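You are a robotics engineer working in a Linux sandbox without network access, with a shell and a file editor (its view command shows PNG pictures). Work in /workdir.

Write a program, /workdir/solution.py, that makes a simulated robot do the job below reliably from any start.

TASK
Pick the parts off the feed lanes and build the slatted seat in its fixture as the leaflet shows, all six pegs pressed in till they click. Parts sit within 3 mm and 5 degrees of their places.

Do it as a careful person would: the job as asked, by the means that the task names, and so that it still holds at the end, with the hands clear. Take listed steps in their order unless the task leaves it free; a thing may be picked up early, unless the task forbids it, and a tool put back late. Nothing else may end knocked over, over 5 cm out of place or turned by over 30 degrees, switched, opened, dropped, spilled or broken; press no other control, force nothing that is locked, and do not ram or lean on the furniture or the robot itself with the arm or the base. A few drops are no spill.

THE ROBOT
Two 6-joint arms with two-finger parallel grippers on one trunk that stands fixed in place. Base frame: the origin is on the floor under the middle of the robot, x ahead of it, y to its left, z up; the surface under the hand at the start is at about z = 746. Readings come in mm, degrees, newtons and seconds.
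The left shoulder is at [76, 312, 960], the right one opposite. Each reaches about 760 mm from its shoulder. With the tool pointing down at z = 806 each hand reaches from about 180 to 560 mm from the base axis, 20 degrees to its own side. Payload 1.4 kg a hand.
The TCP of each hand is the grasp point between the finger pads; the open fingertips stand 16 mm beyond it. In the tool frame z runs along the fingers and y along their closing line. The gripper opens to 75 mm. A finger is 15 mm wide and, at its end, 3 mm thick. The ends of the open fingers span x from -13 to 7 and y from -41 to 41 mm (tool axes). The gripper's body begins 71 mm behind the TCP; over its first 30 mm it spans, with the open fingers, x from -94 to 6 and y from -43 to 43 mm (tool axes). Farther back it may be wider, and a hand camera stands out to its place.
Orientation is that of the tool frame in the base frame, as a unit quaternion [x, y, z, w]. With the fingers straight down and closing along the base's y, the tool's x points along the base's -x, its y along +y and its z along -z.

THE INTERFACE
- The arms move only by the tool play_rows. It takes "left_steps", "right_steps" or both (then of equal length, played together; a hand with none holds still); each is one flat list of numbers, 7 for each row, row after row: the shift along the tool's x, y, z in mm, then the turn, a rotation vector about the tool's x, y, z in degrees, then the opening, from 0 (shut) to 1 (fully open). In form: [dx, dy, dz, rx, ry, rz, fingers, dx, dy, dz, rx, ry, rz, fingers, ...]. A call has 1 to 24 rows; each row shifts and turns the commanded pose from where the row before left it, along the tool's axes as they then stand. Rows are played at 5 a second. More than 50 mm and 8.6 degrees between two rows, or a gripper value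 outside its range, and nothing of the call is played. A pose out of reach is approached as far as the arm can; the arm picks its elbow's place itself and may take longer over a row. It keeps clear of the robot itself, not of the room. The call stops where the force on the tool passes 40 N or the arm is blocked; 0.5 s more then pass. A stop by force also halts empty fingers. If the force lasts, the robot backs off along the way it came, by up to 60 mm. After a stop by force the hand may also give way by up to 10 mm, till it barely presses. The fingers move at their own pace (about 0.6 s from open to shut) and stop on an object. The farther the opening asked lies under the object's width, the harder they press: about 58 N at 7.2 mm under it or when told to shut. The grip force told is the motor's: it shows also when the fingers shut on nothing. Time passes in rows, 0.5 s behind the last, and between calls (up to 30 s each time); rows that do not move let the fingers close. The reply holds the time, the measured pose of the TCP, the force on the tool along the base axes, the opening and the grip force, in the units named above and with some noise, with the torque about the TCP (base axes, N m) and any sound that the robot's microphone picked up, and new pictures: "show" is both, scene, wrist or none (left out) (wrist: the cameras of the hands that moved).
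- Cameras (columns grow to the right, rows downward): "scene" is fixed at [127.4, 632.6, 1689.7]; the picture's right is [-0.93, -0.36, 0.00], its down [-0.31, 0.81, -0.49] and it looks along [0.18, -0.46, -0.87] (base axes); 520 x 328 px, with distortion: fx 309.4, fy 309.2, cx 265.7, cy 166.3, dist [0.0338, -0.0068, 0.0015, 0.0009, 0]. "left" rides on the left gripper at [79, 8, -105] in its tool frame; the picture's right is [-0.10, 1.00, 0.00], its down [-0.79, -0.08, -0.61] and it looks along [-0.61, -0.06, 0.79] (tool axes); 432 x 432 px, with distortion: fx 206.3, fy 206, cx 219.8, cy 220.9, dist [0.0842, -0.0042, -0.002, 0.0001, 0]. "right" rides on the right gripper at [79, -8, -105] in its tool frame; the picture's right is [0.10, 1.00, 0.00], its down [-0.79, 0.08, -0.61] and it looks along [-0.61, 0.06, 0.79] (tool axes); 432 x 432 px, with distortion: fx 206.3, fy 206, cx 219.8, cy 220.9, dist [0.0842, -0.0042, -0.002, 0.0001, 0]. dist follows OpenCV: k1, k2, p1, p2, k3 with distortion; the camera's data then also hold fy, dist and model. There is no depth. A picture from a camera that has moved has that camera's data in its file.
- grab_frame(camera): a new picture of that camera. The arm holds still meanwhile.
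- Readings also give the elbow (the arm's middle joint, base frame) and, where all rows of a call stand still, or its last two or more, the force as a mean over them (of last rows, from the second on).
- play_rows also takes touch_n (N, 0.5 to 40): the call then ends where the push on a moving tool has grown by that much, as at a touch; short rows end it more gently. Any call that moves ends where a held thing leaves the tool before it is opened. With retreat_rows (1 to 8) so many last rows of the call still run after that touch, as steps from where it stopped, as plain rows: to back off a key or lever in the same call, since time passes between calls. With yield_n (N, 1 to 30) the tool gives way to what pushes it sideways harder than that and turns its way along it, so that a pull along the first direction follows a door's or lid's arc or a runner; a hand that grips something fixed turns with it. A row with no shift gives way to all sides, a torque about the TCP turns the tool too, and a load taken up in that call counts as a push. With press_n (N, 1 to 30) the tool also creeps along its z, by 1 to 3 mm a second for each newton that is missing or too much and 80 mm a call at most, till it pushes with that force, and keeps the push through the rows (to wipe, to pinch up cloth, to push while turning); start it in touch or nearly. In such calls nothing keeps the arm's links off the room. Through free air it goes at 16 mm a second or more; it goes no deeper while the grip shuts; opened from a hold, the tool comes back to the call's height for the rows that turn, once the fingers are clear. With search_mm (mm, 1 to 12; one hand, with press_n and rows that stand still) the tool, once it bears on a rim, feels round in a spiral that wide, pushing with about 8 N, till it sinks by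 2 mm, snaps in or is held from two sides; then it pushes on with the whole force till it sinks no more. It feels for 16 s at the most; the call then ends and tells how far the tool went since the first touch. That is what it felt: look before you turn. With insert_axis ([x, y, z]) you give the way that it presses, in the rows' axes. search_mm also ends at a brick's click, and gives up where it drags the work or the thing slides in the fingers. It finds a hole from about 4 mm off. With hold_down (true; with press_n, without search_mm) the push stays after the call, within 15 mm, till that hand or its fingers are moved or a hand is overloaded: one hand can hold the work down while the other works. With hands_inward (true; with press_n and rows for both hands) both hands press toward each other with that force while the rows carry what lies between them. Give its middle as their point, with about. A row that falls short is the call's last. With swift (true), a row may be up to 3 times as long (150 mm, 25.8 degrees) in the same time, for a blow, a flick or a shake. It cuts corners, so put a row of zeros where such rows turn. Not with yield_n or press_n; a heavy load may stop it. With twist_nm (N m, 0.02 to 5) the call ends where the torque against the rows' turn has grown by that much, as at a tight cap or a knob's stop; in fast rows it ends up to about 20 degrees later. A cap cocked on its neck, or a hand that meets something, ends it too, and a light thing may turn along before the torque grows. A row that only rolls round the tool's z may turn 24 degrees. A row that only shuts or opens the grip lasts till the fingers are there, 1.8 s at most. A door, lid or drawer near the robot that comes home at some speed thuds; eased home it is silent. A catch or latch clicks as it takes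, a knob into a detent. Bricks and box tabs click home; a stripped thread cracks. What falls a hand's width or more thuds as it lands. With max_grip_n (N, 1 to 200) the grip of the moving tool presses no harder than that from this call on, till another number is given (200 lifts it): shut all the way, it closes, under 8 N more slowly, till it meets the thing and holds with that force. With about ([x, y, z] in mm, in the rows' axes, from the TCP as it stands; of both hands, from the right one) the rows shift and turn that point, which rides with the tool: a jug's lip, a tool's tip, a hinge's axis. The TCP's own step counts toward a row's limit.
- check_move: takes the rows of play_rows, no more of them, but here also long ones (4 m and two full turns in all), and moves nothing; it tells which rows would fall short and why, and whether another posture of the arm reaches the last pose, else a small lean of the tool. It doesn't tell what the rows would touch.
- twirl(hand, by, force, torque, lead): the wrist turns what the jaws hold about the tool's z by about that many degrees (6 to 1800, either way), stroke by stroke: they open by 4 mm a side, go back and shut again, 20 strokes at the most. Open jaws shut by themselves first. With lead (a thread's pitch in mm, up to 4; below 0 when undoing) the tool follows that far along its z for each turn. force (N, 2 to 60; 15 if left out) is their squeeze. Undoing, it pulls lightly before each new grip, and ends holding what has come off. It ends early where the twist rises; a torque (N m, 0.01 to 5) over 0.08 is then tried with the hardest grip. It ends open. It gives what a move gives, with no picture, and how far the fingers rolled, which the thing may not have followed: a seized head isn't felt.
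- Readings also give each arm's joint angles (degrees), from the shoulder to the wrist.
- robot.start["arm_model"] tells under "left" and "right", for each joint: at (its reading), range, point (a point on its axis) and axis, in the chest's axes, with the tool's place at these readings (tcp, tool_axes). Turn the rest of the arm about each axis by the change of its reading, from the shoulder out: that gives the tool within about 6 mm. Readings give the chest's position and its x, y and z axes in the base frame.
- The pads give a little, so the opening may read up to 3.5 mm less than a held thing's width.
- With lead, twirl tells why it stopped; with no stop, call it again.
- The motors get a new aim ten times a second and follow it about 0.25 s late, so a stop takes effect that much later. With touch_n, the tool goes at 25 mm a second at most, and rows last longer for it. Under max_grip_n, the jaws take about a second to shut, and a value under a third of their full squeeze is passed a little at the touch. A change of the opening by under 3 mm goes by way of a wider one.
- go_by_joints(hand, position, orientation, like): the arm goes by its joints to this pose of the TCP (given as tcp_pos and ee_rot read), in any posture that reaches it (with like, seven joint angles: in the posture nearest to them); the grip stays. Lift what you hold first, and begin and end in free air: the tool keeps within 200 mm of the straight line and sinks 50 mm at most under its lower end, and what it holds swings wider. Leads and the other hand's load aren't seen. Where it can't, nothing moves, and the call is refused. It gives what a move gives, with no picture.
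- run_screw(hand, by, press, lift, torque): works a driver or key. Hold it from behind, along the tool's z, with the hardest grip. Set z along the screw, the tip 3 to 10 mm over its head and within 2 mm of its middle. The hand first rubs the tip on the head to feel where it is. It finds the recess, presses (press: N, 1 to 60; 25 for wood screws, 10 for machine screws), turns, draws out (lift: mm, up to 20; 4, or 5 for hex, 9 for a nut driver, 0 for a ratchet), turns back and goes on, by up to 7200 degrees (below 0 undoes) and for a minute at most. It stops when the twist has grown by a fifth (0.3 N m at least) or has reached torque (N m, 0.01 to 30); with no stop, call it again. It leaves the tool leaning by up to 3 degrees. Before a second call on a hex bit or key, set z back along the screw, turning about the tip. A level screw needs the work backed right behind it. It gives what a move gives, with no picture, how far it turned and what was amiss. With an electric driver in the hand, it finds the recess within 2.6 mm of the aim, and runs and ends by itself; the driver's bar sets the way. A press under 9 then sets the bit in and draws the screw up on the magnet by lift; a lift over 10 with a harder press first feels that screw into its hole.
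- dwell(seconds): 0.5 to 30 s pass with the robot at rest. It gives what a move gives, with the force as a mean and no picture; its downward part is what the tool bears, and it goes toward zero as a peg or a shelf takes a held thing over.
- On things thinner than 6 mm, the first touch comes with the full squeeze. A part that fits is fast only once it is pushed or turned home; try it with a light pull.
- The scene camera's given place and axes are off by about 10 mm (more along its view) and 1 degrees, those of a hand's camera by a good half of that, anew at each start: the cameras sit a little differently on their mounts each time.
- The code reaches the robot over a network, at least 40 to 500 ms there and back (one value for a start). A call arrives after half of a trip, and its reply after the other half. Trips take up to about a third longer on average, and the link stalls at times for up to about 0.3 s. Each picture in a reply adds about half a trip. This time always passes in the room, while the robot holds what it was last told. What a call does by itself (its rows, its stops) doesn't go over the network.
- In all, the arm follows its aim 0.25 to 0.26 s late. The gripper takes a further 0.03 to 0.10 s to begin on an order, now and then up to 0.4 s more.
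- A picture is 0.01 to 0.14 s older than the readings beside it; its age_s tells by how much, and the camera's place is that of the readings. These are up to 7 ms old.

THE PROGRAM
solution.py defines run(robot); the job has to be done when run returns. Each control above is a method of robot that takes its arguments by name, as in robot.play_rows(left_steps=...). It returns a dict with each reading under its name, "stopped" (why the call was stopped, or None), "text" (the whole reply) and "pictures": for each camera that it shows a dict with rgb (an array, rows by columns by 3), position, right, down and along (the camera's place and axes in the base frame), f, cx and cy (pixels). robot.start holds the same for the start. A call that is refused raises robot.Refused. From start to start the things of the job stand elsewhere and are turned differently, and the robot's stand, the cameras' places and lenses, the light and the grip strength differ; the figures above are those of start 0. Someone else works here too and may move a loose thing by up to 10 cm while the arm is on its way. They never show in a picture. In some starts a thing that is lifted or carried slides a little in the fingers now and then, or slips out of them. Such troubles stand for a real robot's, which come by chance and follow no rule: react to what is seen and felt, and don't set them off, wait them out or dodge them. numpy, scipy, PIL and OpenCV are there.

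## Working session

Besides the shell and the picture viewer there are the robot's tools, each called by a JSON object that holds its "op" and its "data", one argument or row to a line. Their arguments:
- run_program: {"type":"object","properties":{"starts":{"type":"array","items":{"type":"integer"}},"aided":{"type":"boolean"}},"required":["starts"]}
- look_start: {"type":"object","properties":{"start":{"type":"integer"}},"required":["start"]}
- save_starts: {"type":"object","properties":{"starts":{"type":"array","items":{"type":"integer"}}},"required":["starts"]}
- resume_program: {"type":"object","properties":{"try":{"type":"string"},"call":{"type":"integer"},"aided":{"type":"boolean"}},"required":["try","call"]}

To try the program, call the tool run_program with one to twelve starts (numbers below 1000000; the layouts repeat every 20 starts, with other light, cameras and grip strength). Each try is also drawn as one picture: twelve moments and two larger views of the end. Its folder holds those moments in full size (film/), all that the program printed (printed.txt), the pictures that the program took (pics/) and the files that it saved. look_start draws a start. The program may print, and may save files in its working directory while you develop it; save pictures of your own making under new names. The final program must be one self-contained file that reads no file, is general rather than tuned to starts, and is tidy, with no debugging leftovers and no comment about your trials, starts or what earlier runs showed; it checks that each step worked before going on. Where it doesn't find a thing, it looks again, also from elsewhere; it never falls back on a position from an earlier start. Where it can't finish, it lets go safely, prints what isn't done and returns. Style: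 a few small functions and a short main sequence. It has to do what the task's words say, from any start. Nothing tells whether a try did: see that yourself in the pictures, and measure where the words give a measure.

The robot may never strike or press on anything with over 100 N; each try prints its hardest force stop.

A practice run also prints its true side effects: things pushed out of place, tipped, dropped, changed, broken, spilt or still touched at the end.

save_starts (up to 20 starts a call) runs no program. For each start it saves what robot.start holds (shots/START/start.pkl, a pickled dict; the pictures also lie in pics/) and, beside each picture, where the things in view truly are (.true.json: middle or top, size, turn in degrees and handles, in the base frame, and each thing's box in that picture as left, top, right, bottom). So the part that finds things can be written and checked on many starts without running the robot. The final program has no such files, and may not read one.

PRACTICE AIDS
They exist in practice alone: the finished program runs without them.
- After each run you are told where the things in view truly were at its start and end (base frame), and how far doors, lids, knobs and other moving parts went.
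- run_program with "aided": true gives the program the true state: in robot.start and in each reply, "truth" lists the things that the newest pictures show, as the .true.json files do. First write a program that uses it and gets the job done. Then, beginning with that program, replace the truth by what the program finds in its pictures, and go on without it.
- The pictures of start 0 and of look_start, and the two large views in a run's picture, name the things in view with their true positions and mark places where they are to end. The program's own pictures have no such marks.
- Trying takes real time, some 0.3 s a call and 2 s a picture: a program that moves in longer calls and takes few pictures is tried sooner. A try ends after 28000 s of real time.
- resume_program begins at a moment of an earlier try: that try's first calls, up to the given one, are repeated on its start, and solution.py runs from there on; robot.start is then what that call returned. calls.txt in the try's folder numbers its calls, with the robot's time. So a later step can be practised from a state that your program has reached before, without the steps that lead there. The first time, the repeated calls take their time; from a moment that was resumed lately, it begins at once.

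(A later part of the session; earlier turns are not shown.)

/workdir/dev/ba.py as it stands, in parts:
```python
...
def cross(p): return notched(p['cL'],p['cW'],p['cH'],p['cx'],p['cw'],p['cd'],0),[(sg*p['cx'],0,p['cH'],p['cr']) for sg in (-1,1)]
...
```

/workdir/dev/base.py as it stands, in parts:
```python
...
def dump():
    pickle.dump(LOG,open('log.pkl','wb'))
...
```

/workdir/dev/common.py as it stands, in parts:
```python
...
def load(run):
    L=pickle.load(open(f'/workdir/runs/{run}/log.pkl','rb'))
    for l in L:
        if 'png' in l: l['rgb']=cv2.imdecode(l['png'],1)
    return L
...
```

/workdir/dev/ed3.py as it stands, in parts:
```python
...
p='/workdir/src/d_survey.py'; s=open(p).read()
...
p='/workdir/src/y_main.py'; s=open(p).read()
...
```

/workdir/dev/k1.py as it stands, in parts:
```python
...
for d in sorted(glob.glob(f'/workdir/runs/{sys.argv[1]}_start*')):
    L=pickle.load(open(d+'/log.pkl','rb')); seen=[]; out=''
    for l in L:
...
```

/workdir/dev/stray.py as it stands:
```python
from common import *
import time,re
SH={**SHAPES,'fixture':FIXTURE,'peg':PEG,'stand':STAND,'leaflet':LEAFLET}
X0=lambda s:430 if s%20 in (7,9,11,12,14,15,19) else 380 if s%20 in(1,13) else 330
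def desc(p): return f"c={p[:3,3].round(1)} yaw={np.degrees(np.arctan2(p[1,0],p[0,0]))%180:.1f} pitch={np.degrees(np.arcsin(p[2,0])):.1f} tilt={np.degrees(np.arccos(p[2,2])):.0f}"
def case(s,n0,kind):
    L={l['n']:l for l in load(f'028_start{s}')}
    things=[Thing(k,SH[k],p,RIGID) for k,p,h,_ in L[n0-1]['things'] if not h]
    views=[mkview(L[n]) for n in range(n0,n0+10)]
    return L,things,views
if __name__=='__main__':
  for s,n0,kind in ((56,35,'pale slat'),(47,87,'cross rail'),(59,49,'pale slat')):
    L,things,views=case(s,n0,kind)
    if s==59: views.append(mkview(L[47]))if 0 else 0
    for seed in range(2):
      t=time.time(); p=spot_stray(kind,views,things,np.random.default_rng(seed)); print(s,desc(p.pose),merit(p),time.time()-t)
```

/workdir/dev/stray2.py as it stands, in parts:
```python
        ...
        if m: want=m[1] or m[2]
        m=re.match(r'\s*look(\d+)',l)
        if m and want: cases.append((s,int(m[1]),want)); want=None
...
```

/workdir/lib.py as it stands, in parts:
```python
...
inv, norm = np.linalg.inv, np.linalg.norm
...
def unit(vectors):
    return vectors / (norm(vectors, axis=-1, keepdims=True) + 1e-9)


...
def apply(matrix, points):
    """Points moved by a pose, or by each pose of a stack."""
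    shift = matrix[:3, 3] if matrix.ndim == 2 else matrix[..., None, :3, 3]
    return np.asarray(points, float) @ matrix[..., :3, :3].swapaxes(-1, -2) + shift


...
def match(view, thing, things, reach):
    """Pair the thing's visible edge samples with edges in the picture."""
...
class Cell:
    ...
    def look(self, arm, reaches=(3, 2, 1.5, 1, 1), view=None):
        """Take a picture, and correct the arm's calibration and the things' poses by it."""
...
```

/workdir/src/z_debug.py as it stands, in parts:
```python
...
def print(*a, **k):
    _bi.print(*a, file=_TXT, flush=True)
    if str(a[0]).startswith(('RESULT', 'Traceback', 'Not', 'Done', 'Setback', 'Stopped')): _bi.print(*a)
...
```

{"op": "run_program", "data": {
  "starts": [211,207,212,219,204,216,217,208,213,214,215,209],
  "aided": true
}}

```text
start 211: the program ran to its end; ended at 1277 s after 885 calls; force stops 0; side effects: none; picture: runs/031_start211/film.png
truly, at the start (base frame, mm): pale seat slat middle [430.0, 528.0, 791.0], turned 0.0 degrees; brown seat slat middle [430.0, 393.0, 791.0], turned 0.0 degrees; pale seat slat middle [430.0, -209.0, 791.0], turned 0.0 degrees; brown seat slat middle [430.0, -344.0, 791.0], turned 0.0 degrees; pale seat slat middle [430.0, 258.0, 791.0], turned 0.0 degrees; square side rail middle [430.0, 317.0, 789.0], turned 0.0 degrees; square side rail middle [430.0, -150.0, 789.0], turned 0.0 degrees; flat cross rail middle [430.0, 457.0, 788.0], turned 0.0 degrees; flat cross rail middle [430.0, -280.0, 788.0], turned 0.0 degrees; brown peg middle [675.0, 380.0, 762.0], turned 154.0 degrees; brown peg middle [668.0, -90.0, 766.0], turned 99.0 degrees; brown peg middle [615.0, -2.0, 762.0], turned 101.0 degrees; brown peg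 middle [594.0, 68.0, 762.0], turned -136.0 degrees; brown peg middle [731.0, -185.0, 762.0], turned 63.0 degrees; brown peg middle [658.0, -157.0, 762.0], turned 138.0 degrees
truly, at the end (base frame, mm): pale seat slat middle [546.0, 50.0, 759.0], turned 90.0 degrees; brown seat slat middle [372.0, 50.0, 759.0], turned -90.0 degrees; pale seat slat middle [314.0, 50.0, 759.0], turned 90.0 degrees; brown seat slat middle [488.0, 50.0, 759.0], turned 90.0 degrees; pale seat slat middle [430.0, 50.0, 759.0], turned -90.0 degrees; square side rail middle [430.0, 140.0, 777.0], turned 0.0 degrees; square side rail middle [430.0, -40.0, 777.0], turned 0.0 degrees; flat cross rail middle [546.0, 50.0, 781.0], turned -90.0 degrees; flat cross rail middle [315.0, 49.0, 781.0], turned 90.0 degrees; brown peg middle [546.0, 140.0, 780.0], turned 87.0 degrees; brown peg middle [248.0, 144.0, 748.0], turned 167.0 degrees; brown peg middle [430.0, -40.0, 780.0], turned 101.0 degrees; brown peg middle [546.0, -40.0, 780.0], turned -25.0 degrees; brown peg middle [314.0, -41.0, 780.0], turned -104.0 degrees
Setback: the fingers missed a peg.
Setback: the fingers missed a peg.
Setback: the fingers missed a peg.
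Setback: the fingers missed a peg.
Setback: the fingers missed a peg.
Setback: the fingers missed a peg.
Setback: the fingers missed a peg.
Setback: the fingers missed a peg.
Setback: the fingers missed a peg.
Not done: click a peg home.

start 207: the program ran to its end; ended at 958 s after 631 calls; force stops 0; side effects: none; picture: runs/031_start207/film.png
truly, at the start (base frame, mm): pale seat slat middle [430.0, 528.0, 791.0], turned 0.0 degrees; brown seat slat middle [430.0, 393.0, 791.0], turned 0.0 degrees; pale seat slat middle [430.0, -209.0, 791.0], turned 0.0 degrees; brown seat slat middle [430.0, -344.0, 791.0], turned 0.0 degrees; pale seat slat middle [430.0, 258.0, 791.0], turned 0.0 degrees; square side rail middle [430.0, 317.0, 789.0], turned 0.0 degrees; square side rail middle [430.0, -150.0, 789.0], turned 0.0 degrees; flat cross rail middle [430.0, 457.0, 788.0], turned 0.0 degrees; flat cross rail middle [430.0, -280.0, 788.0], turned 0.0 degrees; brown peg middle [674.0, 339.0, 762.0], turned -74.0 degrees; brown peg middle [698.0, -7.0, 762.0], turned 145.0 degrees; brown peg middle [696.0, 185.0, 762.0], turned -66.0 degrees; brown peg middle [676.0, -191.0, 762.0], turned 57.0 degrees; brown peg middle [644.0, 294.0, 762.0], turned -163.0 degrees; brown peg middle [603.0, -9.0, 762.0], turned -106.0 degrees
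truly, at the end (base frame, mm): pale seat slat middle [546.0, 50.0, 759.0], turned 90.0 degrees; brown seat slat middle [488.0, 50.0, 759.0], turned 90.0 degrees; pale seat slat middle [314.0, 50.0, 759.0], turned 90.0 degrees; brown seat slat middle [372.0, 50.0, 759.0], turned 90.0 degrees; pale seat slat middle [430.0, 50.0, 759.0], turned -90.0 degrees; square side rail middle [430.0, 140.0, 777.0], turned 0.0 degrees; square side rail middle [430.0, -40.0, 777.0], turned 0.0 degrees; flat cross rail middle [548.0, 50.0, 786.0], turned -90.0 degrees; flat cross rail middle [314.0, 50.0, 781.0], turned 90.0 degrees; brown peg middle [674.0, 339.0, 762.0], turned -74.0 degrees; brown peg middle [698.0, -7.0, 762.0], turned 145.0 degrees; brown peg middle [696.0, 185.0, 762.0], turned -66.0 degrees; brown peg middle [314.0, -40.0, 780.0], turned 127.0 degrees; brown peg middle [644.0, 294.0, 762.0], turned -163.0 degrees; brown peg middle [606.0, -41.0, 762.0], turned -105.0 degrees
Stopped: the controller broke the call off; the robot may have moved.
Not done: place a peg, place a peg, place a peg, place a peg, place a peg, click a peg home, click a peg home, click a peg home, click a peg home, click a peg home.

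start 212: the program ran to its end; ended at 1224 s after 803 calls; force stops 0; side effects: none; picture: runs/031_start212/film.png
truly, at the start (base frame, mm): pale seat slat middle [430.0, 528.0, 791.0], turned 0.0 degrees; brown seat slat middle [430.0, 393.0, 791.0], turned 0.0 degrees; pale seat slat middle [430.0, -209.0, 791.0], turned 0.0 degrees; brown seat slat middle [430.0, -344.0, 791.0], turned 0.0 degrees; pale seat slat middle [430.0, 258.0, 791.0], turned 0.0 degrees; square side rail middle [430.0, 317.0, 789.0], turned 0.0 degrees; square side rail middle [430.0, -150.0, 789.0], turned 0.0 degrees; flat cross rail middle [430.0, 457.0, 788.0], turned 0.0 degrees; flat cross rail middle [430.0, -280.0, 788.0], turned 0.0 degrees; brown peg middle [592.0, 36.0, 762.0], turned -11.0 degrees; brown peg middle [666.0, 294.0, 762.0], turned 89.0 degrees; brown peg middle [697.0, -58.0, 762.0], turned -136.0 degrees; brown peg middle [618.0, 88.0, 762.0], turned 94.0 degrees; brown peg middle [588.0, 139.0, 762.0], turned 61.0 degrees; brown peg middle [678.0, -135.0, 762.0], turned 133.0 degrees
truly, at the end (base frame, mm): pale seat slat middle [546.0, 50.0, 759.0], turned 90.0 degrees; brown seat slat middle [488.0, 50.0, 759.0], turned -90.0 degrees; pale seat slat middle [314.0, 50.0, 759.0], turned 90.0 degrees; brown seat slat middle [372.0, 50.0, 759.0], turned 90.0 degrees; pale seat slat middle [430.0, 50.0, 759.0], turned -90.0 degrees; square side rail middle [430.0, 140.0, 777.0], turned 0.0 degrees; square side rail middle [430.0, -40.0, 777.0], turned 0.0 degrees; flat cross rail middle [546.0, 50.0, 781.0], turned -90.0 degrees; flat cross rail middle [314.0, 50.0, 781.0], turned 90.0 degrees; brown peg middle [430.0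, 140.0, 780.0], turned 8.0 degrees; brown peg middle [546.0, 140.0, 780.0], turned 21.0 degrees; brown peg middle [546.0, -40.0, 781.0], turned -179.0 degrees; brown peg middle [314.0, -40.0, 780.0], turned -33.0 degrees; brown peg middle [314.0, 140.0, 780.0], turned 110.0 degrees; brown peg middle [430.0, -40.0, 780.0], turned 104.0 degrees
Setback: a pale slat does not lie in its place.
Done: the seat is built and all pegs are home.

start 219: the program ran to its end; ended at 1276 s after 914 calls; force stops 0; side effects: none; picture: runs/031_start219/film.png
truly, at the start (base frame, mm): pale seat slat middle [430.0, 528.0, 791.0], turned 0.0 degrees; brown seat slat middle [430.0, 393.0, 791.0], turned 0.0 degrees; pale seat slat middle [430.0, -209.0, 791.0], turned 0.0 degrees; brown seat slat middle [430.0, -344.0, 791.0], turned 0.0 degrees; pale seat slat middle [430.0, 258.0, 791.0], turned 0.0 degrees; square side rail middle [430.0, 317.0, 789.0], turned 0.0 degrees; square side rail middle [430.0, -150.0, 789.0], turned 0.0 degrees; flat cross rail middle [430.0, 457.0, 788.0], turned 0.0 degrees; flat cross rail middle [430.0, -280.0, 788.0], turned 0.0 degrees; brown peg middle [591.0, 63.0, 762.0], turned -146.0 degrees; brown peg middle [591.0, 117.0, 762.0], turned -102.0 degrees; brown peg middle [589.0, 21.0, 762.0], turned 60.0 degrees; brown peg middle [692.0, -105.0, 762.0], turned -51.0 degrees; brown peg middle [658.0, -161.0, 762.0], turned 172.0 degrees
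truly, at the end (base frame, mm): pale seat slat middle [430.0, 50.0, 759.0], turned -90.0 degrees; brown seat slat middle [488.0, 50.0, 759.0], turned -90.0 degrees; pale seat slat middle [314.0, 50.0, 759.0], turned 90.0 degrees; brown seat slat middle [372.0, 50.0, 759.0], turned 90.0 degrees; pale seat slat middle [546.0, 50.0, 759.0], turned 90.0 degrees; square side rail middle [430.0, 140.0, 777.0], turned 0.0 degrees; square side rail middle [430.0, -40.0, 777.0], turned 0.0 degrees; flat cross rail middle [546.0, 49.0, 781.0], turned -90.0 degrees; flat cross rail middle [314.0, 50.0, 781.0], turned 90.0 degrees; brown peg middle [546.0, 140.0, 780.0], turned 156.0 degrees; brown peg middle [430.0, 140.0, 780.0], turned 11.0 degrees; brown peg middle [314.0, 140.0, 780.0], turned 169.0 degrees; brown peg middle [314.0, -41.0, 780.0], turned -32.0 degrees; brown peg middle [546.0, -41.0, 780.0], turned -79.0 degrees; brown peg middle [430.0, -41.0, 780.0], turned 152.0 degrees
Setback: the pale slat slipped out of the fingers.
Setback: a pale slat does not lie in its place.
Setback: the left hand did not get to its place.
Done: the seat is built and all pegs are home.

start 204: the program ran to its end; ended at 1071 s after 751 calls; force stops 0; side effects: none; picture: runs/031_start204/film.png
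truly, at the start (base frame, mm): pale seat slat middle [330.0, 528.0, 791.0], turned 0.0 degrees; brown seat slat middle [330.0, 393.0, 791.0], turned 0.0 degrees; pale seat slat middle [330.0, -209.0, 791.0], turned 0.0 degrees; brown seat slat middle [330.0, -344.0, 791.0], turned 0.0 degrees; pale seat slat middle [330.0, 258.0, 791.0], turned 0.0 degrees; square side rail middle [330.0, 317.0, 789.0], turned 0.0 degrees; square side rail middle [330.0, -150.0, 789.0], turned 0.0 degrees; flat cross rail middle [330.0, 457.0, 788.0], turned 0.0 degrees; flat cross rail middle [330.0, -280.0, 788.0], turned 0.0 degrees; brown peg middle [498.0, 108.0, 762.0], turned 108.0 degrees; brown peg middle [608.0, 371.0, 762.0], turned 26.0 degrees; brown peg middle [497.0, -5.0, 762.0], turned 164.0 degrees; brown peg middle [519.0, 288.0, 762.0], turned -31.0 degrees; brown peg middle [673.0, 198.0, 762.0], turned -70.0 degrees; brown peg middle [497.0, 69.0, 762.0], turned 106.0 degrees
truly, at the end (base frame, mm): pale seat slat middle [214.0, 50.0, 759.0], turned -90.0 degrees; brown seat slat middle [388.0, 50.0, 759.0], turned -90.0 degrees; pale seat slat middle [330.0, 50.0, 759.0], turned 90.0 degrees; brown seat slat middle [272.0, 50.0, 759.0], turned 90.0 degrees; pale seat slat middle [446.0, 50.0, 759.0], turned -90.0 degrees; square side rail middle [330.0, 140.0, 777.0], turned 0.0 degrees; square side rail middle [330.0, -40.0, 777.0], turned 0.0 degrees; flat cross rail middle [446.0, 50.0, 781.0], turned -90.0 degrees; flat cross rail middle [214.0, 50.0, 781.0], turned 90.0 degrees; brown peg middle [330.0, 140.0, 780.0], turned -172.0 degrees; brown peg middle [446.0, 140.0, 780.0], turned 34.0 degrees; brown peg middle [330.0, -40.0, 780.0], turned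 126.0 degrees; brown peg middle [214.0, -40.0, 780.0], turned -80.0 degrees; brown peg middle [446.0, -40.0, 780.0], turned -50.0 degrees; brown peg middle [214.0, 140.0, 780.0], turned 27.0 degrees
Done: the seat is built and all pegs are home.

start 216: the program ran to its end; ended at 818 s after 550 calls; force stops 1, the hardest at 40 N; side effects: none; picture: runs/031_start216/film.png
truly, at the start (base frame, mm): pale seat slat middle [330.0, 528.0, 791.0], turned 0.0 degrees; brown seat slat middle [330.0, 393.0, 791.0], turned 0.0 degrees; pale seat slat middle [330.0, -209.0, 791.0], turned 0.0 degrees; brown seat slat middle [330.0, -344.0, 791.0], turned 0.0 degrees; pale seat slat middle [330.0, 258.0, 791.0], turned 0.0 degrees; square side rail middle [330.0, 317.0, 789.0], turned 0.0 degrees; square side rail middle [330.0, -150.0, 789.0], turned 0.0 degrees; flat cross rail middle [330.0, 457.0, 788.0], turned 0.0 degrees; flat cross rail middle [330.0, -280.0, 788.0], turned 0.0 degrees; brown peg middle [584.0, 25.0, 762.0], turned -150.0 degrees; brown peg middle [527.0, -9.0, 766.0], turned -86.0 degrees; brown peg middle [603.0, 64.0, 762.0], turned 81.0 degrees; brown peg middle [543.0, 254.0, 762.0], turned 98.0 degrees; brown peg middle [488.0, 45.0, 762.0], turned -11.0 degrees; brown peg middle [536.0, -235.0, 762.0], turned 67.0 degrees; leaflet middle [724.0, 50.0, 873.0], turned -90.0 degrees
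truly, at the end (base frame, mm): pale seat slat middle [214.0, 50.0, 759.0], turned -90.0 degrees; brown seat slat middle [388.0, 50.0, 759.0], turned -90.0 degrees; pale seat slat middle [330.0, 50.0, 759.0], turned 90.0 degrees; brown seat slat middle [272.0, 50.0, 759.0], turned 90.0 degrees; pale seat slat middle [446.0, 50.0, 759.0], turned -90.0 degrees; square side rail middle [330.0, 140.0, 777.0], turned 0.0 degrees; square side rail middle [330.0, -40.0, 777.0], turned 0.0 degrees; flat cross rail middle [446.0, 50.0, 781.0], turned -90.0 degrees; flat cross rail middle [214.0, 49.0, 781.0], turned 90.0 degrees; brown peg middle [584.0, 25.0, 762.0], turned -150.0 degrees; brown peg middle [527.0, -9.0, 766.0], turned -86.0 degrees; brown peg middle [603.0, 64.0, 762.0], turned 81.0 degrees; brown peg middle [509.0, 169.0, 762.0], turned -11.0 degrees
Stopped: the controller broke the call off; the robot may have moved.
Not done: place a peg, place a peg, place a peg, place a peg, click a peg home, click a peg home, click a peg home, click a peg home.

start 217: the program ran to its end; ended at 1120 s after 814 calls; force stops 0; side effects: none; picture: runs/031_start217/film.png
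truly, at the start (base frame, mm): pale seat slat middle [330.0, 528.0, 791.0], turned 0.0 degrees; brown seat slat middle [330.0, 393.0, 791.0], turned 0.0 degrees; pale seat slat middle [330.0, -209.0, 791.0], turned 0.0 degrees; brown seat slat middle [330.0, -344.0, 791.0], turned 0.0 degrees; pale seat slat middle [330.0, 258.0, 791.0], turned 0.0 degrees; square side rail middle [330.0, 317.0, 789.0], turned 0.0 degrees; square side rail middle [330.0, -150.0, 789.0], turned 0.0 degrees; flat cross rail middle [330.0, 457.0, 788.0], turned 0.0 degrees; flat cross rail middle [330.0, -280.0, 788.0], turned 0.0 degrees; brown peg middle [597.0, 280.0, 762.0], turned 145.0 degrees; brown peg middle [573.0, 230.0, 762.0], turned 162.0 degrees; brown peg middle [542.0, 348.0, 762.0], turned -57.0 degrees; brown peg middle [556.0, -111.0, 762.0], turned 173.0 degrees; brown peg middle [545.0, -219.0, 762.0], turned -52.0 degrees; brown peg middle [573.0, -37.0, 766.0], turned 50.0 degrees
truly, at the end (base frame, mm): pale seat slat middle [214.0, 50.0, 759.0], turned -90.0 degrees; brown seat slat middle [388.0, 50.0, 759.0], turned -90.0 degrees; pale seat slat middle [330.0, 50.0, 759.0], turned 90.0 degrees; brown seat slat middle [272.0, 50.0, 759.0], turned 90.0 degrees; pale seat slat middle [446.0, 50.0, 759.0], turned -90.0 degrees; square side rail middle [330.0, 140.0, 777.0], turned 0.0 degrees; square side rail middle [330.0, -40.0, 777.0], turned 0.0 degrees; flat cross rail middle [446.0, 50.0, 781.0], turned -90.0 degrees; flat cross rail middle [214.0, 50.0, 781.0], turned 90.0 degrees; brown peg middle [446.0, 140.0, 780.0], turned 46.0 degrees; brown peg middle [330.0, 140.0, 780.0], turned -116.0 degrees; brown peg middle [508.0, -42.0, 762.0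], turned 133.0 degrees; brown peg middle [214.0, -40.0, 780.0], turned 37.0 degrees; brown peg middle [573.0, -37.0, 766.0], turned 50.0 degrees
Stopped: the controller broke the call off; the robot may have moved.
Not done: place a peg, place a peg, click a peg home, click a peg home.

start 208: the program ran to its end; ended at 2463 s after 1303 calls; force stops 3, the hardest at 42 N; side effects: none; picture: runs/031_start208/film.png
truly, at the start (base frame, mm): pale seat slat middle [330.0, 528.0, 791.0], turned 0.0 degrees; brown seat slat middle [330.0, 393.0, 791.0], turned 0.0 degrees; pale seat slat middle [330.0, -209.0, 791.0], turned 0.0 degrees; brown seat slat middle [330.0, -344.0, 791.0], turned 0.0 degrees; pale seat slat middle [330.0, 258.0, 791.0], turned 0.0 degrees; square side rail middle [330.0, 317.0, 789.0], turned 0.0 degrees; square side rail middle [330.0, -150.0, 789.0], turned 0.0 degrees; flat cross rail middle [330.0, 457.0, 788.0], turned 0.0 degrees; flat cross rail middle [330.0, -280.0, 788.0], turned 0.0 degrees; brown peg middle [545.0, -191.0, 762.0], turned -100.0 degrees; brown peg middle [579.0, -28.0, 762.0], turned -106.0 degrees; brown peg middle [481.0, 102.0, 756.0], turned 89.0 degrees; brown peg middle [581.0, -133.0, 762.0], turned 118.0 degrees; brown peg middle [536.0, -120.0, 762.0], turned 3.0 degrees
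truly, at the end (base frame, mm): pale seat slat middle [214.0, 50.0, 759.0], turned -90.0 degrees; brown seat slat middle [388.0, 50.0, 759.0], turned -90.0 degrees; pale seat slat middle [330.0, 50.0, 759.0], turned 90.0 degrees; brown seat slat middle [272.0, 50.0, 759.0], turned 90.0 degrees; pale seat slat middle [446.0, 50.0, 759.0], turned -90.0 degrees; square side rail middle [330.0, 140.0, 777.0], turned 0.0 degrees; square side rail middle [330.0, -40.0, 777.0], turned 0.0 degrees; flat cross rail middle [446.0, 50.0, 781.0], turned -90.0 degrees; flat cross rail middle [214.0, 50.0, 781.0], turned 90.0 degrees; brown peg middle [214.0, 140.0, 780.0], turned -23.0 degrees; brown peg middle [214.0, -40.0, 780.0], turned -20.0 degrees; brown peg middle [379.0, 63.0, 776.0], turned -26.0 degrees; brown peg middle [446.0, -40.0, 780.0], turned 158.0 degrees; brown peg middle [330.0, -40.0, 780.0], turned -27.0 degrees
Setback: the left hand did not get to its place.
Setback: a peg is no longer where it was seen.
Setback: the left hand did not get to its place.
Setback: the fingers missed a peg.
Setback: no peg was found.
Setback: no peg was found.
Setback: a peg is no longer where it was seen.
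Setback: a peg is no longer where it was seen.
Not done: place a peg, click a peg home.

start 213: the program ran to its end; ended at 1964 s after 1103 calls; force stops 0; side effects: none; picture: runs/031_start213/film.png
truly, at the start (base frame, mm): pale seat slat middle [380.0, 528.0, 791.0], turned 0.0 degrees; brown seat slat middle [380.0, 393.0, 791.0], turned 0.0 degrees; pale seat slat middle [380.0, -209.0, 791.0], turned 0.0 degrees; brown seat slat middle [380.0, -344.0, 791.0], turned 0.0 degrees; pale seat slat middle [380.0, 258.0, 791.0], turned 0.0 degrees; square side rail middle [380.0, 317.0, 789.0], turned 0.0 degrees; square side rail middle [380.0, -150.0, 789.0], turned 0.0 degrees; flat cross rail middle [380.0, 457.0, 788.0], turned 0.0 degrees; flat cross rail middle [380.0, -280.0, 788.0], turned 0.0 degrees; brown peg middle [610.0, 283.0, 762.0], turned -140.0 degrees; brown peg middle [656.0, 361.0, 762.0], turned 64.0 degrees; brown peg middle [648.0, -94.0, 762.0], turned 101.0 degrees; brown peg middle [538.0, -78.0, 753.0], turned -127.0 degrees; brown peg middle [614.0, -177.0, 762.0], turned -75.0 degrees; brown peg middle [553.0, 3.0, 762.0], turned 98.0 degrees
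truly, at the end (base frame, mm): pale seat slat middle [380.0, 50.0, 759.0], turned -90.0 degrees; brown seat slat middle [438.0, 50.0, 759.0], turned -90.0 degrees; pale seat slat middle [264.0, 50.0, 759.0], turned 90.0 degrees; brown seat slat middle [322.0, 50.0, 759.0], turned 90.0 degrees; pale seat slat middle [496.0, 50.0, 759.0], turned -90.0 degrees; square side rail middle [380.0, 140.0, 777.0], turned 0.0 degrees; square side rail middle [380.0, -40.0, 777.0], turned 0.0 degrees; flat cross rail middle [496.0, 50.0, 781.0], turned -90.0 degrees; flat cross rail middle [264.0, 50.0, 781.0], turned 90.0 degrees; brown peg middle [264.0, 140.0, 780.0], turned 89.0 degrees; brown peg middle [380.0, 140.0, 780.0], turned 64.0 degrees; brown peg middle [496.0, -40.0, 780.0], turned 170.0 degrees; brown peg middle [568.0, -69.0, 748.0], turned 18.0 degrees; brown peg middle [380.0, -40.0, 780.0], turned 34.0 degrees
Setback: a pale slat does not lie in its place.
Setback: a peg lies where the hands cannot take it.
Setback: a peg lies where the hands cannot take it.
Setback: the right hand did not get to its place.
Setback: a peg lies where the hands cannot take it.
Setback: a peg lies where the hands cannot take it.
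Setback: a peg lies where the hands cannot take it.
Setback: a peg lies where the hands cannot take it.
Setback: a peg lies where the hands cannot take it.
Setback: a peg lies where the hands cannot take it.
Not done: place a peg, click a peg home.

start 214: the program ran to its end; ended at 1386 s after 866 calls; force stops 0; side effects: none; picture: runs/031_start214/film.png
truly, at the start (base frame, mm): pale seat slat middle [430.0, 528.0, 791.0], turned 0.0 degrees; brown seat slat middle [430.0, 393.0, 791.0], turned 0.0 degrees; pale seat slat middle [430.0, -209.0, 791.0], turned 0.0 degrees; brown seat slat middle [430.0, -344.0, 791.0], turned 0.0 degrees; pale seat slat middle [430.0, 258.0, 791.0], turned 0.0 degrees; square side rail middle [430.0, 317.0, 789.0], turned 0.0 degrees; square side rail middle [430.0, -150.0, 789.0], turned 0.0 degrees; flat cross rail middle [430.0, 457.0, 788.0], turned 0.0 degrees; flat cross rail middle [430.0, -280.0, 788.0], turned 0.0 degrees; brown peg middle [639.0, -235.0, 762.0], turned -81.0 degrees; brown peg middle [680.0, 182.0, 762.0], turned 148.0 degrees; brown peg middle [675.0, 341.0, 762.0], turned -136.0 degrees; brown peg middle [597.0, -69.0, 762.0], turned -130.0 degrees; brown peg middle [607.0, 91.0, 762.0], turned -171.0 degrees; brown peg middle [593.0, 2.0, 762.0], turned -54.0 degrees
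truly, at the end (base frame, mm): pale seat slat middle [546.0, 50.0, 759.0], turned 90.0 degrees; brown seat slat middle [488.0, 50.0, 759.0], turned 90.0 degrees; pale seat slat middle [314.0, 50.0, 759.0], turned 90.0 degrees; brown seat slat middle [372.0, 50.0, 759.0], turned 90.0 degrees; pale seat slat middle [430.0, 50.0, 759.0], turned -90.0 degrees; square side rail middle [430.0, 140.0, 777.0], turned 0.0 degrees; square side rail middle [430.0, -40.0, 777.0], turned 0.0 degrees; flat cross rail middle [546.0, 50.0, 781.0], turned -90.0 degrees; flat cross rail middle [314.0, 50.0, 781.0], turned 90.0 degrees; brown peg middle [546.0, 140.0, 780.0], turned 143.0 degrees; brown peg middle [430.0, -40.0, 780.0], turned -121.0 degrees; brown peg middle [314.0, 140.0, 780.0], turned 122.0 degrees; brown peg middle [546.0, -40.0, 780.0], turned -5.0 degrees
Setback: practice drop of the peg.
Done: the seat is built and all pegs are home.

start 215: the program ran to its end; ended at 1115 s after 820 calls; force stops 0; side effects: none; picture: runs/031_start215/film.png
truly, at the start (base frame, mm): pale seat slat middle [430.0, 528.0, 791.0], turned 0.0 degrees; brown seat slat middle [430.0, 393.0, 791.0], turned 0.0 degrees; pale seat slat middle [430.0, -209.0, 791.0], turned 0.0 degrees; brown seat slat middle [430.0, -344.0, 791.0], turned 0.0 degrees; pale seat slat middle [430.0, 258.0, 791.0], turned 0.0 degrees; square side rail middle [430.0, 317.0, 789.0], turned 0.0 degrees; square side rail middle [430.0, -150.0, 789.0], turned 0.0 degrees; flat cross rail middle [430.0, 457.0, 788.0], turned 0.0 degrees; flat cross rail middle [430.0, -280.0, 788.0], turned 0.0 degrees; brown peg middle [633.0, -126.0, 762.0], turned 3.0 degrees; brown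 peg middle [623.0, 6.0, 762.0], turned -147.0 degrees; brown peg middle [671.0, -134.0, 762.0], turned 98.0 degrees; brown peg middle [623.0, 181.0, 762.0], turned -12.0 degrees; brown peg middle [661.0, -243.0, 762.0], turned -161.0 degrees; brown peg middle [683.0, 122.0, 762.0], turned 88.0 degrees
truly, at the end (base frame, mm): pale seat slat middle [546.0, 50.0, 759.0], turned 90.0 degrees; brown seat slat middle [372.0, 50.0, 759.0], turned -90.0 degrees; pale seat slat middle [314.0, 50.0, 759.0], turned 90.0 degrees; brown seat slat middle [488.0, 50.0, 759.0], turned 90.0 degrees; pale seat slat middle [430.0, 50.0, 759.0], turned -90.0 degrees; square side rail middle [430.0, 140.0, 777.0], turned 0.0 degrees; square side rail middle [430.0, -40.0, 777.0], turned 0.0 degrees; flat cross rail middle [546.0, 49.0, 781.0], turned -90.0 degrees; flat cross rail middle [314.0, 50.0, 781.0], turned 90.0 degrees; brown peg middle [314.0, -40.0, 780.0], turned -48.0 degrees; brown peg middle [546.0, -41.0, 780.0], turned -166.0 degrees; brown peg middle [430.0, 140.0, 780.0], turned -100.0 degrees; brown peg middle [430.0, -40.0, 780.0], turned -141.0 degrees; brown peg middle [546.0, 140.0, 780.0], turned 19.0 degrees
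Setback: a peg is no longer where it was seen.
Done: the seat is built and all pegs are home.

start 209: the program ran to its end; ended at 1455 s after 948 calls; force stops 0; side effects: none; picture: runs/031_start209/film.png
truly, at the start (base frame, mm): pale seat slat middle [430.0, 528.0, 791.0], turned 0.0 degrees; brown seat slat middle [430.0, 393.0, 791.0], turned 0.0 degrees; pale seat slat middle [430.0, -209.0, 791.0], turned 0.0 degrees; brown seat slat middle [430.0, -344.0, 791.0], turned 0.0 degrees; pale seat slat middle [430.0, 258.0, 791.0], turned 0.0 degrees; square side rail middle [430.0, 317.0, 789.0], turned 0.0 degrees; square side rail middle [430.0, -150.0, 789.0], turned 0.0 degrees; flat cross rail middle [430.0, 457.0, 788.0], turned 0.0 degrees; flat cross rail middle [430.0, -280.0, 788.0], turned 0.0 degrees; brown peg middle [645.0, -157.0, 762.0], turned -89.0 degrees; brown peg middle [599.0, -73.0, 762.0], turned -68.0 degrees; brown peg middle [591.0, -20.0, 762.0], turned -22.0 degrees; brown peg middle [682.0, -160.0, 762.0], turned 51.0 degrees; brown peg middle [598.0, 183.0, 762.0], turned -42.0 degrees; brown peg middle [614.0, 91.0, 762.0], turned 135.0 degrees
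truly, at the end (base frame, mm): pale seat slat middle [546.0, 50.0, 759.0], turned 90.0 degrees; brown seat slat middle [488.0, 50.0, 759.0], turned 90.0 degrees; pale seat slat middle [314.0, 50.0, 759.0], turned 90.0 degrees; brown seat slat middle [372.0, 50.0, 759.0], turned 90.0 degrees; pale seat slat middle [430.0, 50.0, 759.0], turned -90.0 degrees; square side rail middle [430.0, 140.0, 777.0], turned 0.0 degrees; square side rail middle [430.0, -40.0, 777.0], turned 0.0 degrees; flat cross rail middle [546.0, 50.0, 781.0], turned -90.0 degrees; flat cross rail middle [314.0, 50.0, 781.0], turned 90.0 degrees; brown peg middle [546.0, -40.0, 780.0], turned -49.0 degrees; brown peg middle [314.0, -40.0, 780.0], turned -96.0 degrees; brown peg middle [430.0, -40.0, 780.0], turned -51.0 degrees; brown peg middle [314.0, 140.0, 780.0], turned 69.0 degrees; brown peg middle [430.0, 140.0, 780.0], turned -71.0 degrees; brown peg middle [546.0, 140.0, 780.0], turned 173.0 degrees
Setback: a pale slat does not lie in its place.
Setback: a cross rail does not lie in its place.
Setback: practice drop of the peg.
Done: the seat is built and all pegs are home.
```

```bash
cd /workdir; for s in 207 216 217; do echo "## $s"; grep -B7 -A3 "^Stopped" runs/031_start$s/trace.txt | cut -c1-200; tail -4 runs/031_start$s/calls.txt | cut -c1-250; done; for s in 211 207 212 219 204 216 217 208 213 214 215 209; do echo $s $(grep "^  look" runs/031_start$s/trace.txt | tail -1 | cut -c1-50); done
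```

```text
## 207
    settled 2 [ 0.82 -1.37 -1.16 -0.07  0.21  0.18]
  moved [ 1.25 -1.64  0.09 -0.01 -0.09 -0.12]
  refind peg [-0.07 -0.02  0.12 -0.3  -0.05 -0.15] 0.61 0.61 
  look99 right t=906.0 rt=2462 cpu=97 c=608 innov [-0.3  0.8  0.1  0.1  0.  -0.1] fi0.92/100 pa0.77/122 pa0.80/37 pa0.96/28 br0.58/99 br0.83/72 si0.81/103 si0.82/116 cr0.82/123 cr0.17/80 pe0.92/40 le0
    settled 5 [-0.82 -0.14 -1.03  0.14  0.09 -0.05]
hover 2.1279399170362883 [-0.13  0.12 38.69  0.16 -0.04  0.04] [  -0.23   -0.02    8.03   25.55 -143.54   -7.84]
== checkpoint 613 over hole rt=2524
Stopped: the controller broke the call off; the robot may have moved.
put down 0.17435622776581527 [178. -90.  30.   0.   0.   0.]
    settled 5 [-0.75 -1.75 -1.92 -0.27  0.02 -0.02]
  refind peg [-0.08 -0.05  0.08  0.33  0.07  0.16] 0.68 0.7 
627 950.6 s play_rows
628 951.5 s play_rows
629 952.9 s play_rows
630 957.8 s play_rows
## 216
  look99 left t=771.8 rt=2803 cpu=141 c=524 innov [ 0.1  1.2  1.4  0.1 -0.2  0.1] fi0.99/135 pa0.92/37 pa0.74/25 pa0.98/127 br0.69/90 br0.92/91 si0.99/127 si1.00/89 cr0.97/58 cr0.83/93 le0.96/104 pe0.
    settled 2 [ 0.57 -0.5   0.01  0.29  0.11 -0.12]
  refind peg [ 0.84  0.14 -1.51 -0.26 -2.58 -0.02] 0.59 0.64 
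  look100 left t=774.1 rt=2807 cpu=141 c=527 innov [-0.2  0.3  0.1 -0.  -0.   0. ] fi0.98/81 pa0.97/37 pa0.96/20 pa0.98/116 br0.84/74 br0.92/84 si0.95/118 si1.00/80 cr0.95/61 cr0.89/72 pe0.85/43 le0.9
    settled 6 [ 0.36 -0.13 -0.84 -0.03  0.09 -0.11]
hover 0.8946276543840588 [ 0.46  0.19 39.22  0.01 -0.1  -0.11] [  -0.7    -0.11    8.57   15.18 -171.23    0.44]
== checkpoint 533 over hole rt=2883
Stopped: the controller broke the call off; the robot may have moved.
put down 0.13063939815280468 [178. 120.  30.   0.   0.   0.]
    settled 4 [ 0.68  0.51 -2.35  0.28  0.   -0.06]
  refind peg [ 0.12  0.01 -0.03 -0.5  -1.52 -0.06] 0.67 0.72 
546 812.3 s play_rows
547 813.1 s play_rows
548 814.2 s play_rows
549 817.6 s play_rows
## 217
  look126 right t=1076.7 rt=4060 cpu=156 c=791 innov [ 0.3  0.6 -0.5  0.4 -0.1  0.1] fi0.99/50 pa0.79/20 pa0.80/130 br0.86/93 br0.79/85 si0.87/96 si0.89/127 cr0.95/36 cr0.64/102 pe0.92/37 pe0.93/41 pe
    settled 2 [ 1.4   0.55 -0.26  0.03  0.17 -0.02]
  refind peg [ 0.    0.13  0.14  0.56 -0.23  0.04] 0.62 0.62 
  look127 right t=1079.0 rt=4065 cpu=157 c=794 innov [-0.2  0.7  1.   0.1  0.1 -0. ] fi0.94/46 pa0.71/22 pa0.84/130 br0.69/85 br0.76/85 si0.86/93 si0.86/124 cr0.96/30 cr0.71/99 pe0.92/37 pe0.93/41 pe0
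    settled 4 [-0.21 -0.19 -1.42  0.01 -0.09 -0.05]
hover 2.073810121915864 [-0.05  0.32 38.58 -0.07  0.07 -0.05] [  -1.93    0.1     7.7    81.52 -141.35  -14.05]
== checkpoint 798 over hole rt=4113
Stopped: the controller broke the call off; the robot may have moved.
put down 0.12711189571012463 [178. -90.  30.   0.   0. -40.]
    settled 3 [-0.46  0.15 -0.88 -0.09 -0.17 -0.03]
  refind peg [-0.03 -0.03  0.22  0.22  0.51  0.15] 0.69 0.69 
810 1113.2 s play_rows
811 1113.9 s play_rows
812 1115.1 s play_rows
813 1119.5 s play_rows
211 look151 left t=1261.0 rt=5503 cpu=137 c=873 inno
207 look100 right t=942.0 rt=3050 cpu=99 c=621 innov
212 look144 right t=1217.8 rt=4952 cpu=147 c=801 inn
219 look167 left t=1270.5 rt=4932 cpu=168 c=912 inno
204 look147 left t=1064.5 rt=4997 cpu=174 c=749 inno
216 look101 left t=805.7 rt=3447 cpu=143 c=541 innov
217 look128 right t=1106.8 rt=4647 cpu=158 c=805 inn
208 look353 right t=2456.4 rt=6063 cpu=628 c=1301 in
213 look292 right t=1938.9 rt=4856 cpu=482 c=1102 in
214 look154 right t=1377.2 rt=5493 cpu=166 c=863 inn
215 look155 right t=1108.8 rt=4246 cpu=162 c=818 inn
209 look172 right t=1449.2 rt=5868 cpu=186 c=946 inn
```

```bash
cd /workdir; grep -A3 -B2 "^61[34] " runs/031_start207/calls.txt | head -8; grep -A3 "^533 " runs/031_start216/calls.txt;  cat > dev/pg.py <<'E'
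import sys,re,glob
def nums(l): return [float(x) for x in re.findall(r'-?\d+\.?\d*(?:e-?\d+)?',l[l.index('['):])]
for d in sorted(glob.glob(f'/workdir/runs/{sys.argv[1]}_start*')):
    if len(sys.argv)>2 and d.split('start')[1] not in sys.argv[2:]: continue
    out=[]; o=''; t=0; rt=None
    for l in open(d+'/trace.txt'):
        s=l.strip()
        if s.startswith('look'):
            if rt is not None: o+=f" {int(re.search(r'rt=(\d+)',s)[1])-rt}s/{float(re.search(r' t=([\d.]+)',s)[1])-t:.0f}"; rt=None
            t=float(re.search(r' t=([\d.]+)',s)[1])
        if 'over hole' in s: rt=int(s.split('rt=')[1]); out.append(o); o='|'
        if 'since the first touch' in s: o+=f" sank{nums(s[s.index('touch'):])[2]:.0f}"
        if s.startswith('felt'): n=nums(s); o+=f" ({n[0]:.1f},{n[1]:.1f},{n[2]:.0f})"
        if s.startswith('pressed'): o+=' click' if 'True' in s else f' NO{nums(s)[2]:.0f}'
    print(d[-3:],''.join(out+[o]))
E
python3 dev/pg.py 031
```

```text
611 910.2 s play_rows
612 911.2 s play_rows
613 912.2 s play_rows
614 931.4 s play_rows
615 936.8 s play_rows
616 938.2 s play_rows
617 939.1 s play_rows
533 779.6 s play_rows
534 794.7 s play_rows
535 800.1 s play_rows
536 802.1 s play_rows
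204 | sank-8 (1.0,-0.2,12) 93s/6 click| sank-8 (0.7,-1.5,13) 152s/8 click| sank-6 (0.7,0.6,15) 170s/8 click| sank-6 (0.5,-0.5,15) 114s/7 click| sank-5 (2.9,1.5,8) 455s/21 click| sank-18 (0.3,-0.6,14) 120s/12 click
207 | sank-7 (2.2,0.9,15) 87s/9 click| 526s/36
208 | sank-8 (-0.0,-0.2,12) 101s/7 click| sank-13 (1.0,-0.3,5) 117s/7 click| sank-7 (0.1,-0.2,15) 253s/8 click| sank-8 (1.2,0.8,13) 148s/8 click| sank-8 (3.6,0.7,13) 166s/8 click
209 | sank-8 (2.6,1.2,11) 111s/8 click| sank-19 (3.2,-1.4,15) 225s/12 click| sank-0 (-0.9,1.5,32) 485s/21| sank-21 (1.7,0.1,13) 135s/8 click| sank-10 (0.8,0.7,12) 260s/10 click| sank-7 (1.6,1.9,14) 167s/15 click| sank-4 (-1.1,-1.9,9) 324s/26 click
211 | sank-19 (4.1,-1.4,13) 262s/11 click| sank-6 (1.4,-1.1,14) 185s/7 click| sank-8 (2.0,1.6,12) 200s/12 click| sank-8 (3.7,0.3,13) 171s/12 click| sank-8 (0.5,1.6,14) 216s/9 click| sank-1 (4.5,-0.6,29) 367s/22| sank-1 (3.7,-0.2,27) 347s/23| sank-18 (8.7,10.5,3) 451s/21
212 | sank-8 (0.9,-0.3,12) 186s/8 click| sank-8 (1.5,0.5,13) 155s/7 click| sank-9 (0.6,-0.0,13) 266s/10 click| sank-6 (2.6,1.4,14) 116s/7 click| sank-20 (0.9,0.4,13) 128s/10 click| sank-1 (-1.4,5.8,31) 474s/26| sank-9 (2.2,0.5,16) 158s/9 click
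213 | sank-19 (2.3,-0.6,15) 253s/12 click| sank-8 (2.4,-2.0,14) 126s/7 click| sank-8 (0.3,1.6,13) 179s/9 click| sank-7 (0.7,-0.0,15) 127s/6 click| sank-10 (1.6,-0.3,12) 200s/10 click
214 | sank-0 (-0.8,0.3,32) 384s/24| sank-6 (1.4,-1.0,14) 115s/8 click| sank-9 (1.2,1.2,13) 184s/17 click| sank-7 (0.4,-0.2,14) 145s/12 click| sank-7 (1.7,1.6,15) 151s/12 click| sank-21 (1.1,0.7,12) 180s/16 click| sank-6 (2.3,0.2,15) 85s/11 click
215 | sank-7 (3.6,1.3,14) 196s/8 click| sank-11 (5.2,2.1,22) 157s/13 click| sank-6 (1.2,-1.3,13) 141s/8 click| sank-8 (1.9,0.3,13) 133s/12 click| sank-6 (2.3,2.6,15) 185s/10 click| sank-21 (1.8,1.4,13) 217s/9 click
216 | sank-6 (0.4,-0.8,14) 115s/8 click| sank-22 (0.2,1.5,12) 197s/11 click| 564s/32
217 | sank-9 (1.2,2.8,6) 399s/22 click| sank-8 (1.0,-0.5,12) 101s/6 click| sank-8 (-0.8,0.6,12) 137s/7 click| sank-19 (-0.3,-1.5,15) 133s/7 click| 534s/28
219 | sank-0 (-2.8,3.1,31) 370s/22| sank-6 (1.4,0.5,15) 126s/12 click| sank-19 (0.7,0.4,14) 108s/9 click| sank-21 (3.8,0.3,11) 273s/10 click| sank-7 (2.1,1.3,13) 117s/8 click| sank-8 (0.9,1.6,15) 130s/8 click| sank-6 (1.7,-0.8,14) 145s/8 click
```

```bash
cd /workdir/dev; cat > pg2.py <<'E'
from stray import *
import glob
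def nums(l): return [float(x) for x in re.findall(r'-?\d+\.?\d*(?:e-?\d+)?',l[l.index('['):])]
rows=[]
for d in sorted(glob.glob(f'/workdir/runs/{sys.argv[1]}_start*')):
    s=int(d.split('start')[1]); o=np.array([X0(s),50,750])
    L={l['n']:l for l in pickle.load(open(d+'/log.pkl','rb'))}; last=None; cur=None
    for line in open(d+'/trace.txt'):
        m=re.match(r'\s*look(\d+)',line)
        if m: last=int(m[1])
        if 'over hole' in line:
            l=L[last]; p=l['pose']@[t for t in l['things'] if t[2]][0][1]; c=apply(p,[0,0,-17.5])
            t=min((t for t in l['truth'] if t['name']=='brown peg'),key=lambda t:norm(t['centre']-o-c))
            e=c-(t['centre']-o); ray=unit(c-l['pose'][:3,3]); h=unit(ray*[1,1,0])
            cur=[s,last,l['arm'][0],np.degrees(np.arccos(-ray[2])),e@ray,e@h,e@np.cross([0,0,1],h),e[2],np.degrees(np.arccos(p[2,2])),t['tilt'],p[0,3],p[1,3],99,0]; rows.append(cur)
        if cur and 'since the first touch' in line: cur[-2]=nums(line[line.index('touch'):])[2]
        if cur and line.startswith('felt'): cur[-1]=nums(line)[2]; cur=None
pickle.dump(rows,open('/tmp/rows.pkl','wb'))
rows.sort(key=lambda r:r[3])
print('start look arm theta | err ray, horiz, side, z | tilt bel true | x y | sank height')
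for r in rows:
    if r[-1]>20 or r[-2]<-15 or r[-2]==99: print(r[0],r[1],r[2],'%.0f | %.1f %.1f %.1f %.1f | %.1f %.0f | %.0f %.0f | %.0f %.0f'%tuple(r[3:]))
A=np.array([r[3:] for r in rows]); ok=(A[:,-1]<20)&(A[:,-2]>-15)&(A[:,-2]<50)
print('direct',ok.sum(),A[ok].mean(0)[:7],A[ok].std(0)[:7]); print('other',(~ok).sum(),A[~ok].mean(0)[:7],A[~ok].std(0)[:7])
E
python3 pg2.py 031
```

```text
start look arm theta | err ray, horiz, side, z | tilt bel true | x y | sank height
216 91 r 38 | 2.1 1.6 -0.3 -1.5 | 0.6 3 | -115 -91 | -22 12
216 100 l 40 | 1.4 0.7 -0.2 -1.2 | 0.2 1 | 1 89 | 99 0
219 127 l 45 | 1.1 0.5 0.1 -1.1 | 0.4 3 | -117 91 | -19 14
213 110 l 47 | 1.6 0.9 0.3 -1.4 | 0.3 3 | -115 89 | -19 15
217 118 l 49 | 0.3 -0.2 -0.2 -0.7 | 0.6 4 | 115 88 | -19 15
217 127 r 50 | 1.2 0.9 -0.2 -0.8 | 0.6 3 | -0 -89 | 99 0
211 132 r 51 | 11.4 8.2 -9.9 -7.9 | 5.7 31 | -119 93 | -18 3
211 129 r 55 | 4.1 2.7 -6.7 -3.3 | 0.1 20 | -115 91 | -1 27
215 151 r 55 | 1.8 1.2 0.4 -1.4 | 0.4 4 | -117 -90 | -21 13
219 115 l 55 | 2.3 1.6 -0.3 -1.6 | 0.5 3 | 115 90 | -0 31
211 126 r 56 | 3.2 1.7 -4.5 -3.2 | 0.5 14 | -115 90 | -1 29
212 128 l 56 | 1.6 1.4 -0.8 -0.7 | 0.1 3 | -116 88 | -20 13
211 81 l 58 | 3.0 2.2 -0.3 -2.2 | 0.2 4 | 1 89 | -19 13
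214 85 l 59 | 2.0 1.5 0.1 -1.4 | 0.3 4 | -116 90 | -0 32
214 141 l 59 | 1.3 0.5 -0.4 -1.7 | 0.2 4 | 115 90 | -21 12
219 136 r 61 | 5.0 4.0 0.4 -3.2 | 0.1 3 | 1 -89 | -21 11
215 115 r 62 | 0.9 0.7 -0.3 -0.5 | 0.1 5 | -116 89 | -11 22
209 112 r 62 | 2.3 1.9 -0.2 -1.3 | 0.1 4 | -117 -88 | -19 15
207 99 r 63 | 2.0 1.3 0.1 -1.8 | 0.6 4 | 0 -89 | 99 0
209 121 l 64 | 3.0 2.3 -0.1 -2.1 | 0.2 4 | 116 88 | -0 32
209 124 l 64 | 3.0 2.5 -0.2 -1.7 | 0.2 5 | 116 90 | -21 13
204 143 l 74 | -0.4 -0.5 -0.1 -0.3 | 0.2 4 | 115 -89 | -18 14
212 137 r 77 | 2.0 1.9 0.2 -1.0 | 0.6 6 | 115 -89 | -1 31
direct 45 [54.96  1.28  0.87  0.02 -0.99  0.29  3.71] [12.98  0.81  0.69  0.36  0.56  0.16  1.05]
other 23 [56.45  2.45  1.72 -1.01 -1.83  0.56  6.04] [9.22 2.23 1.68 2.49 1.53 1.11 6.63]
```

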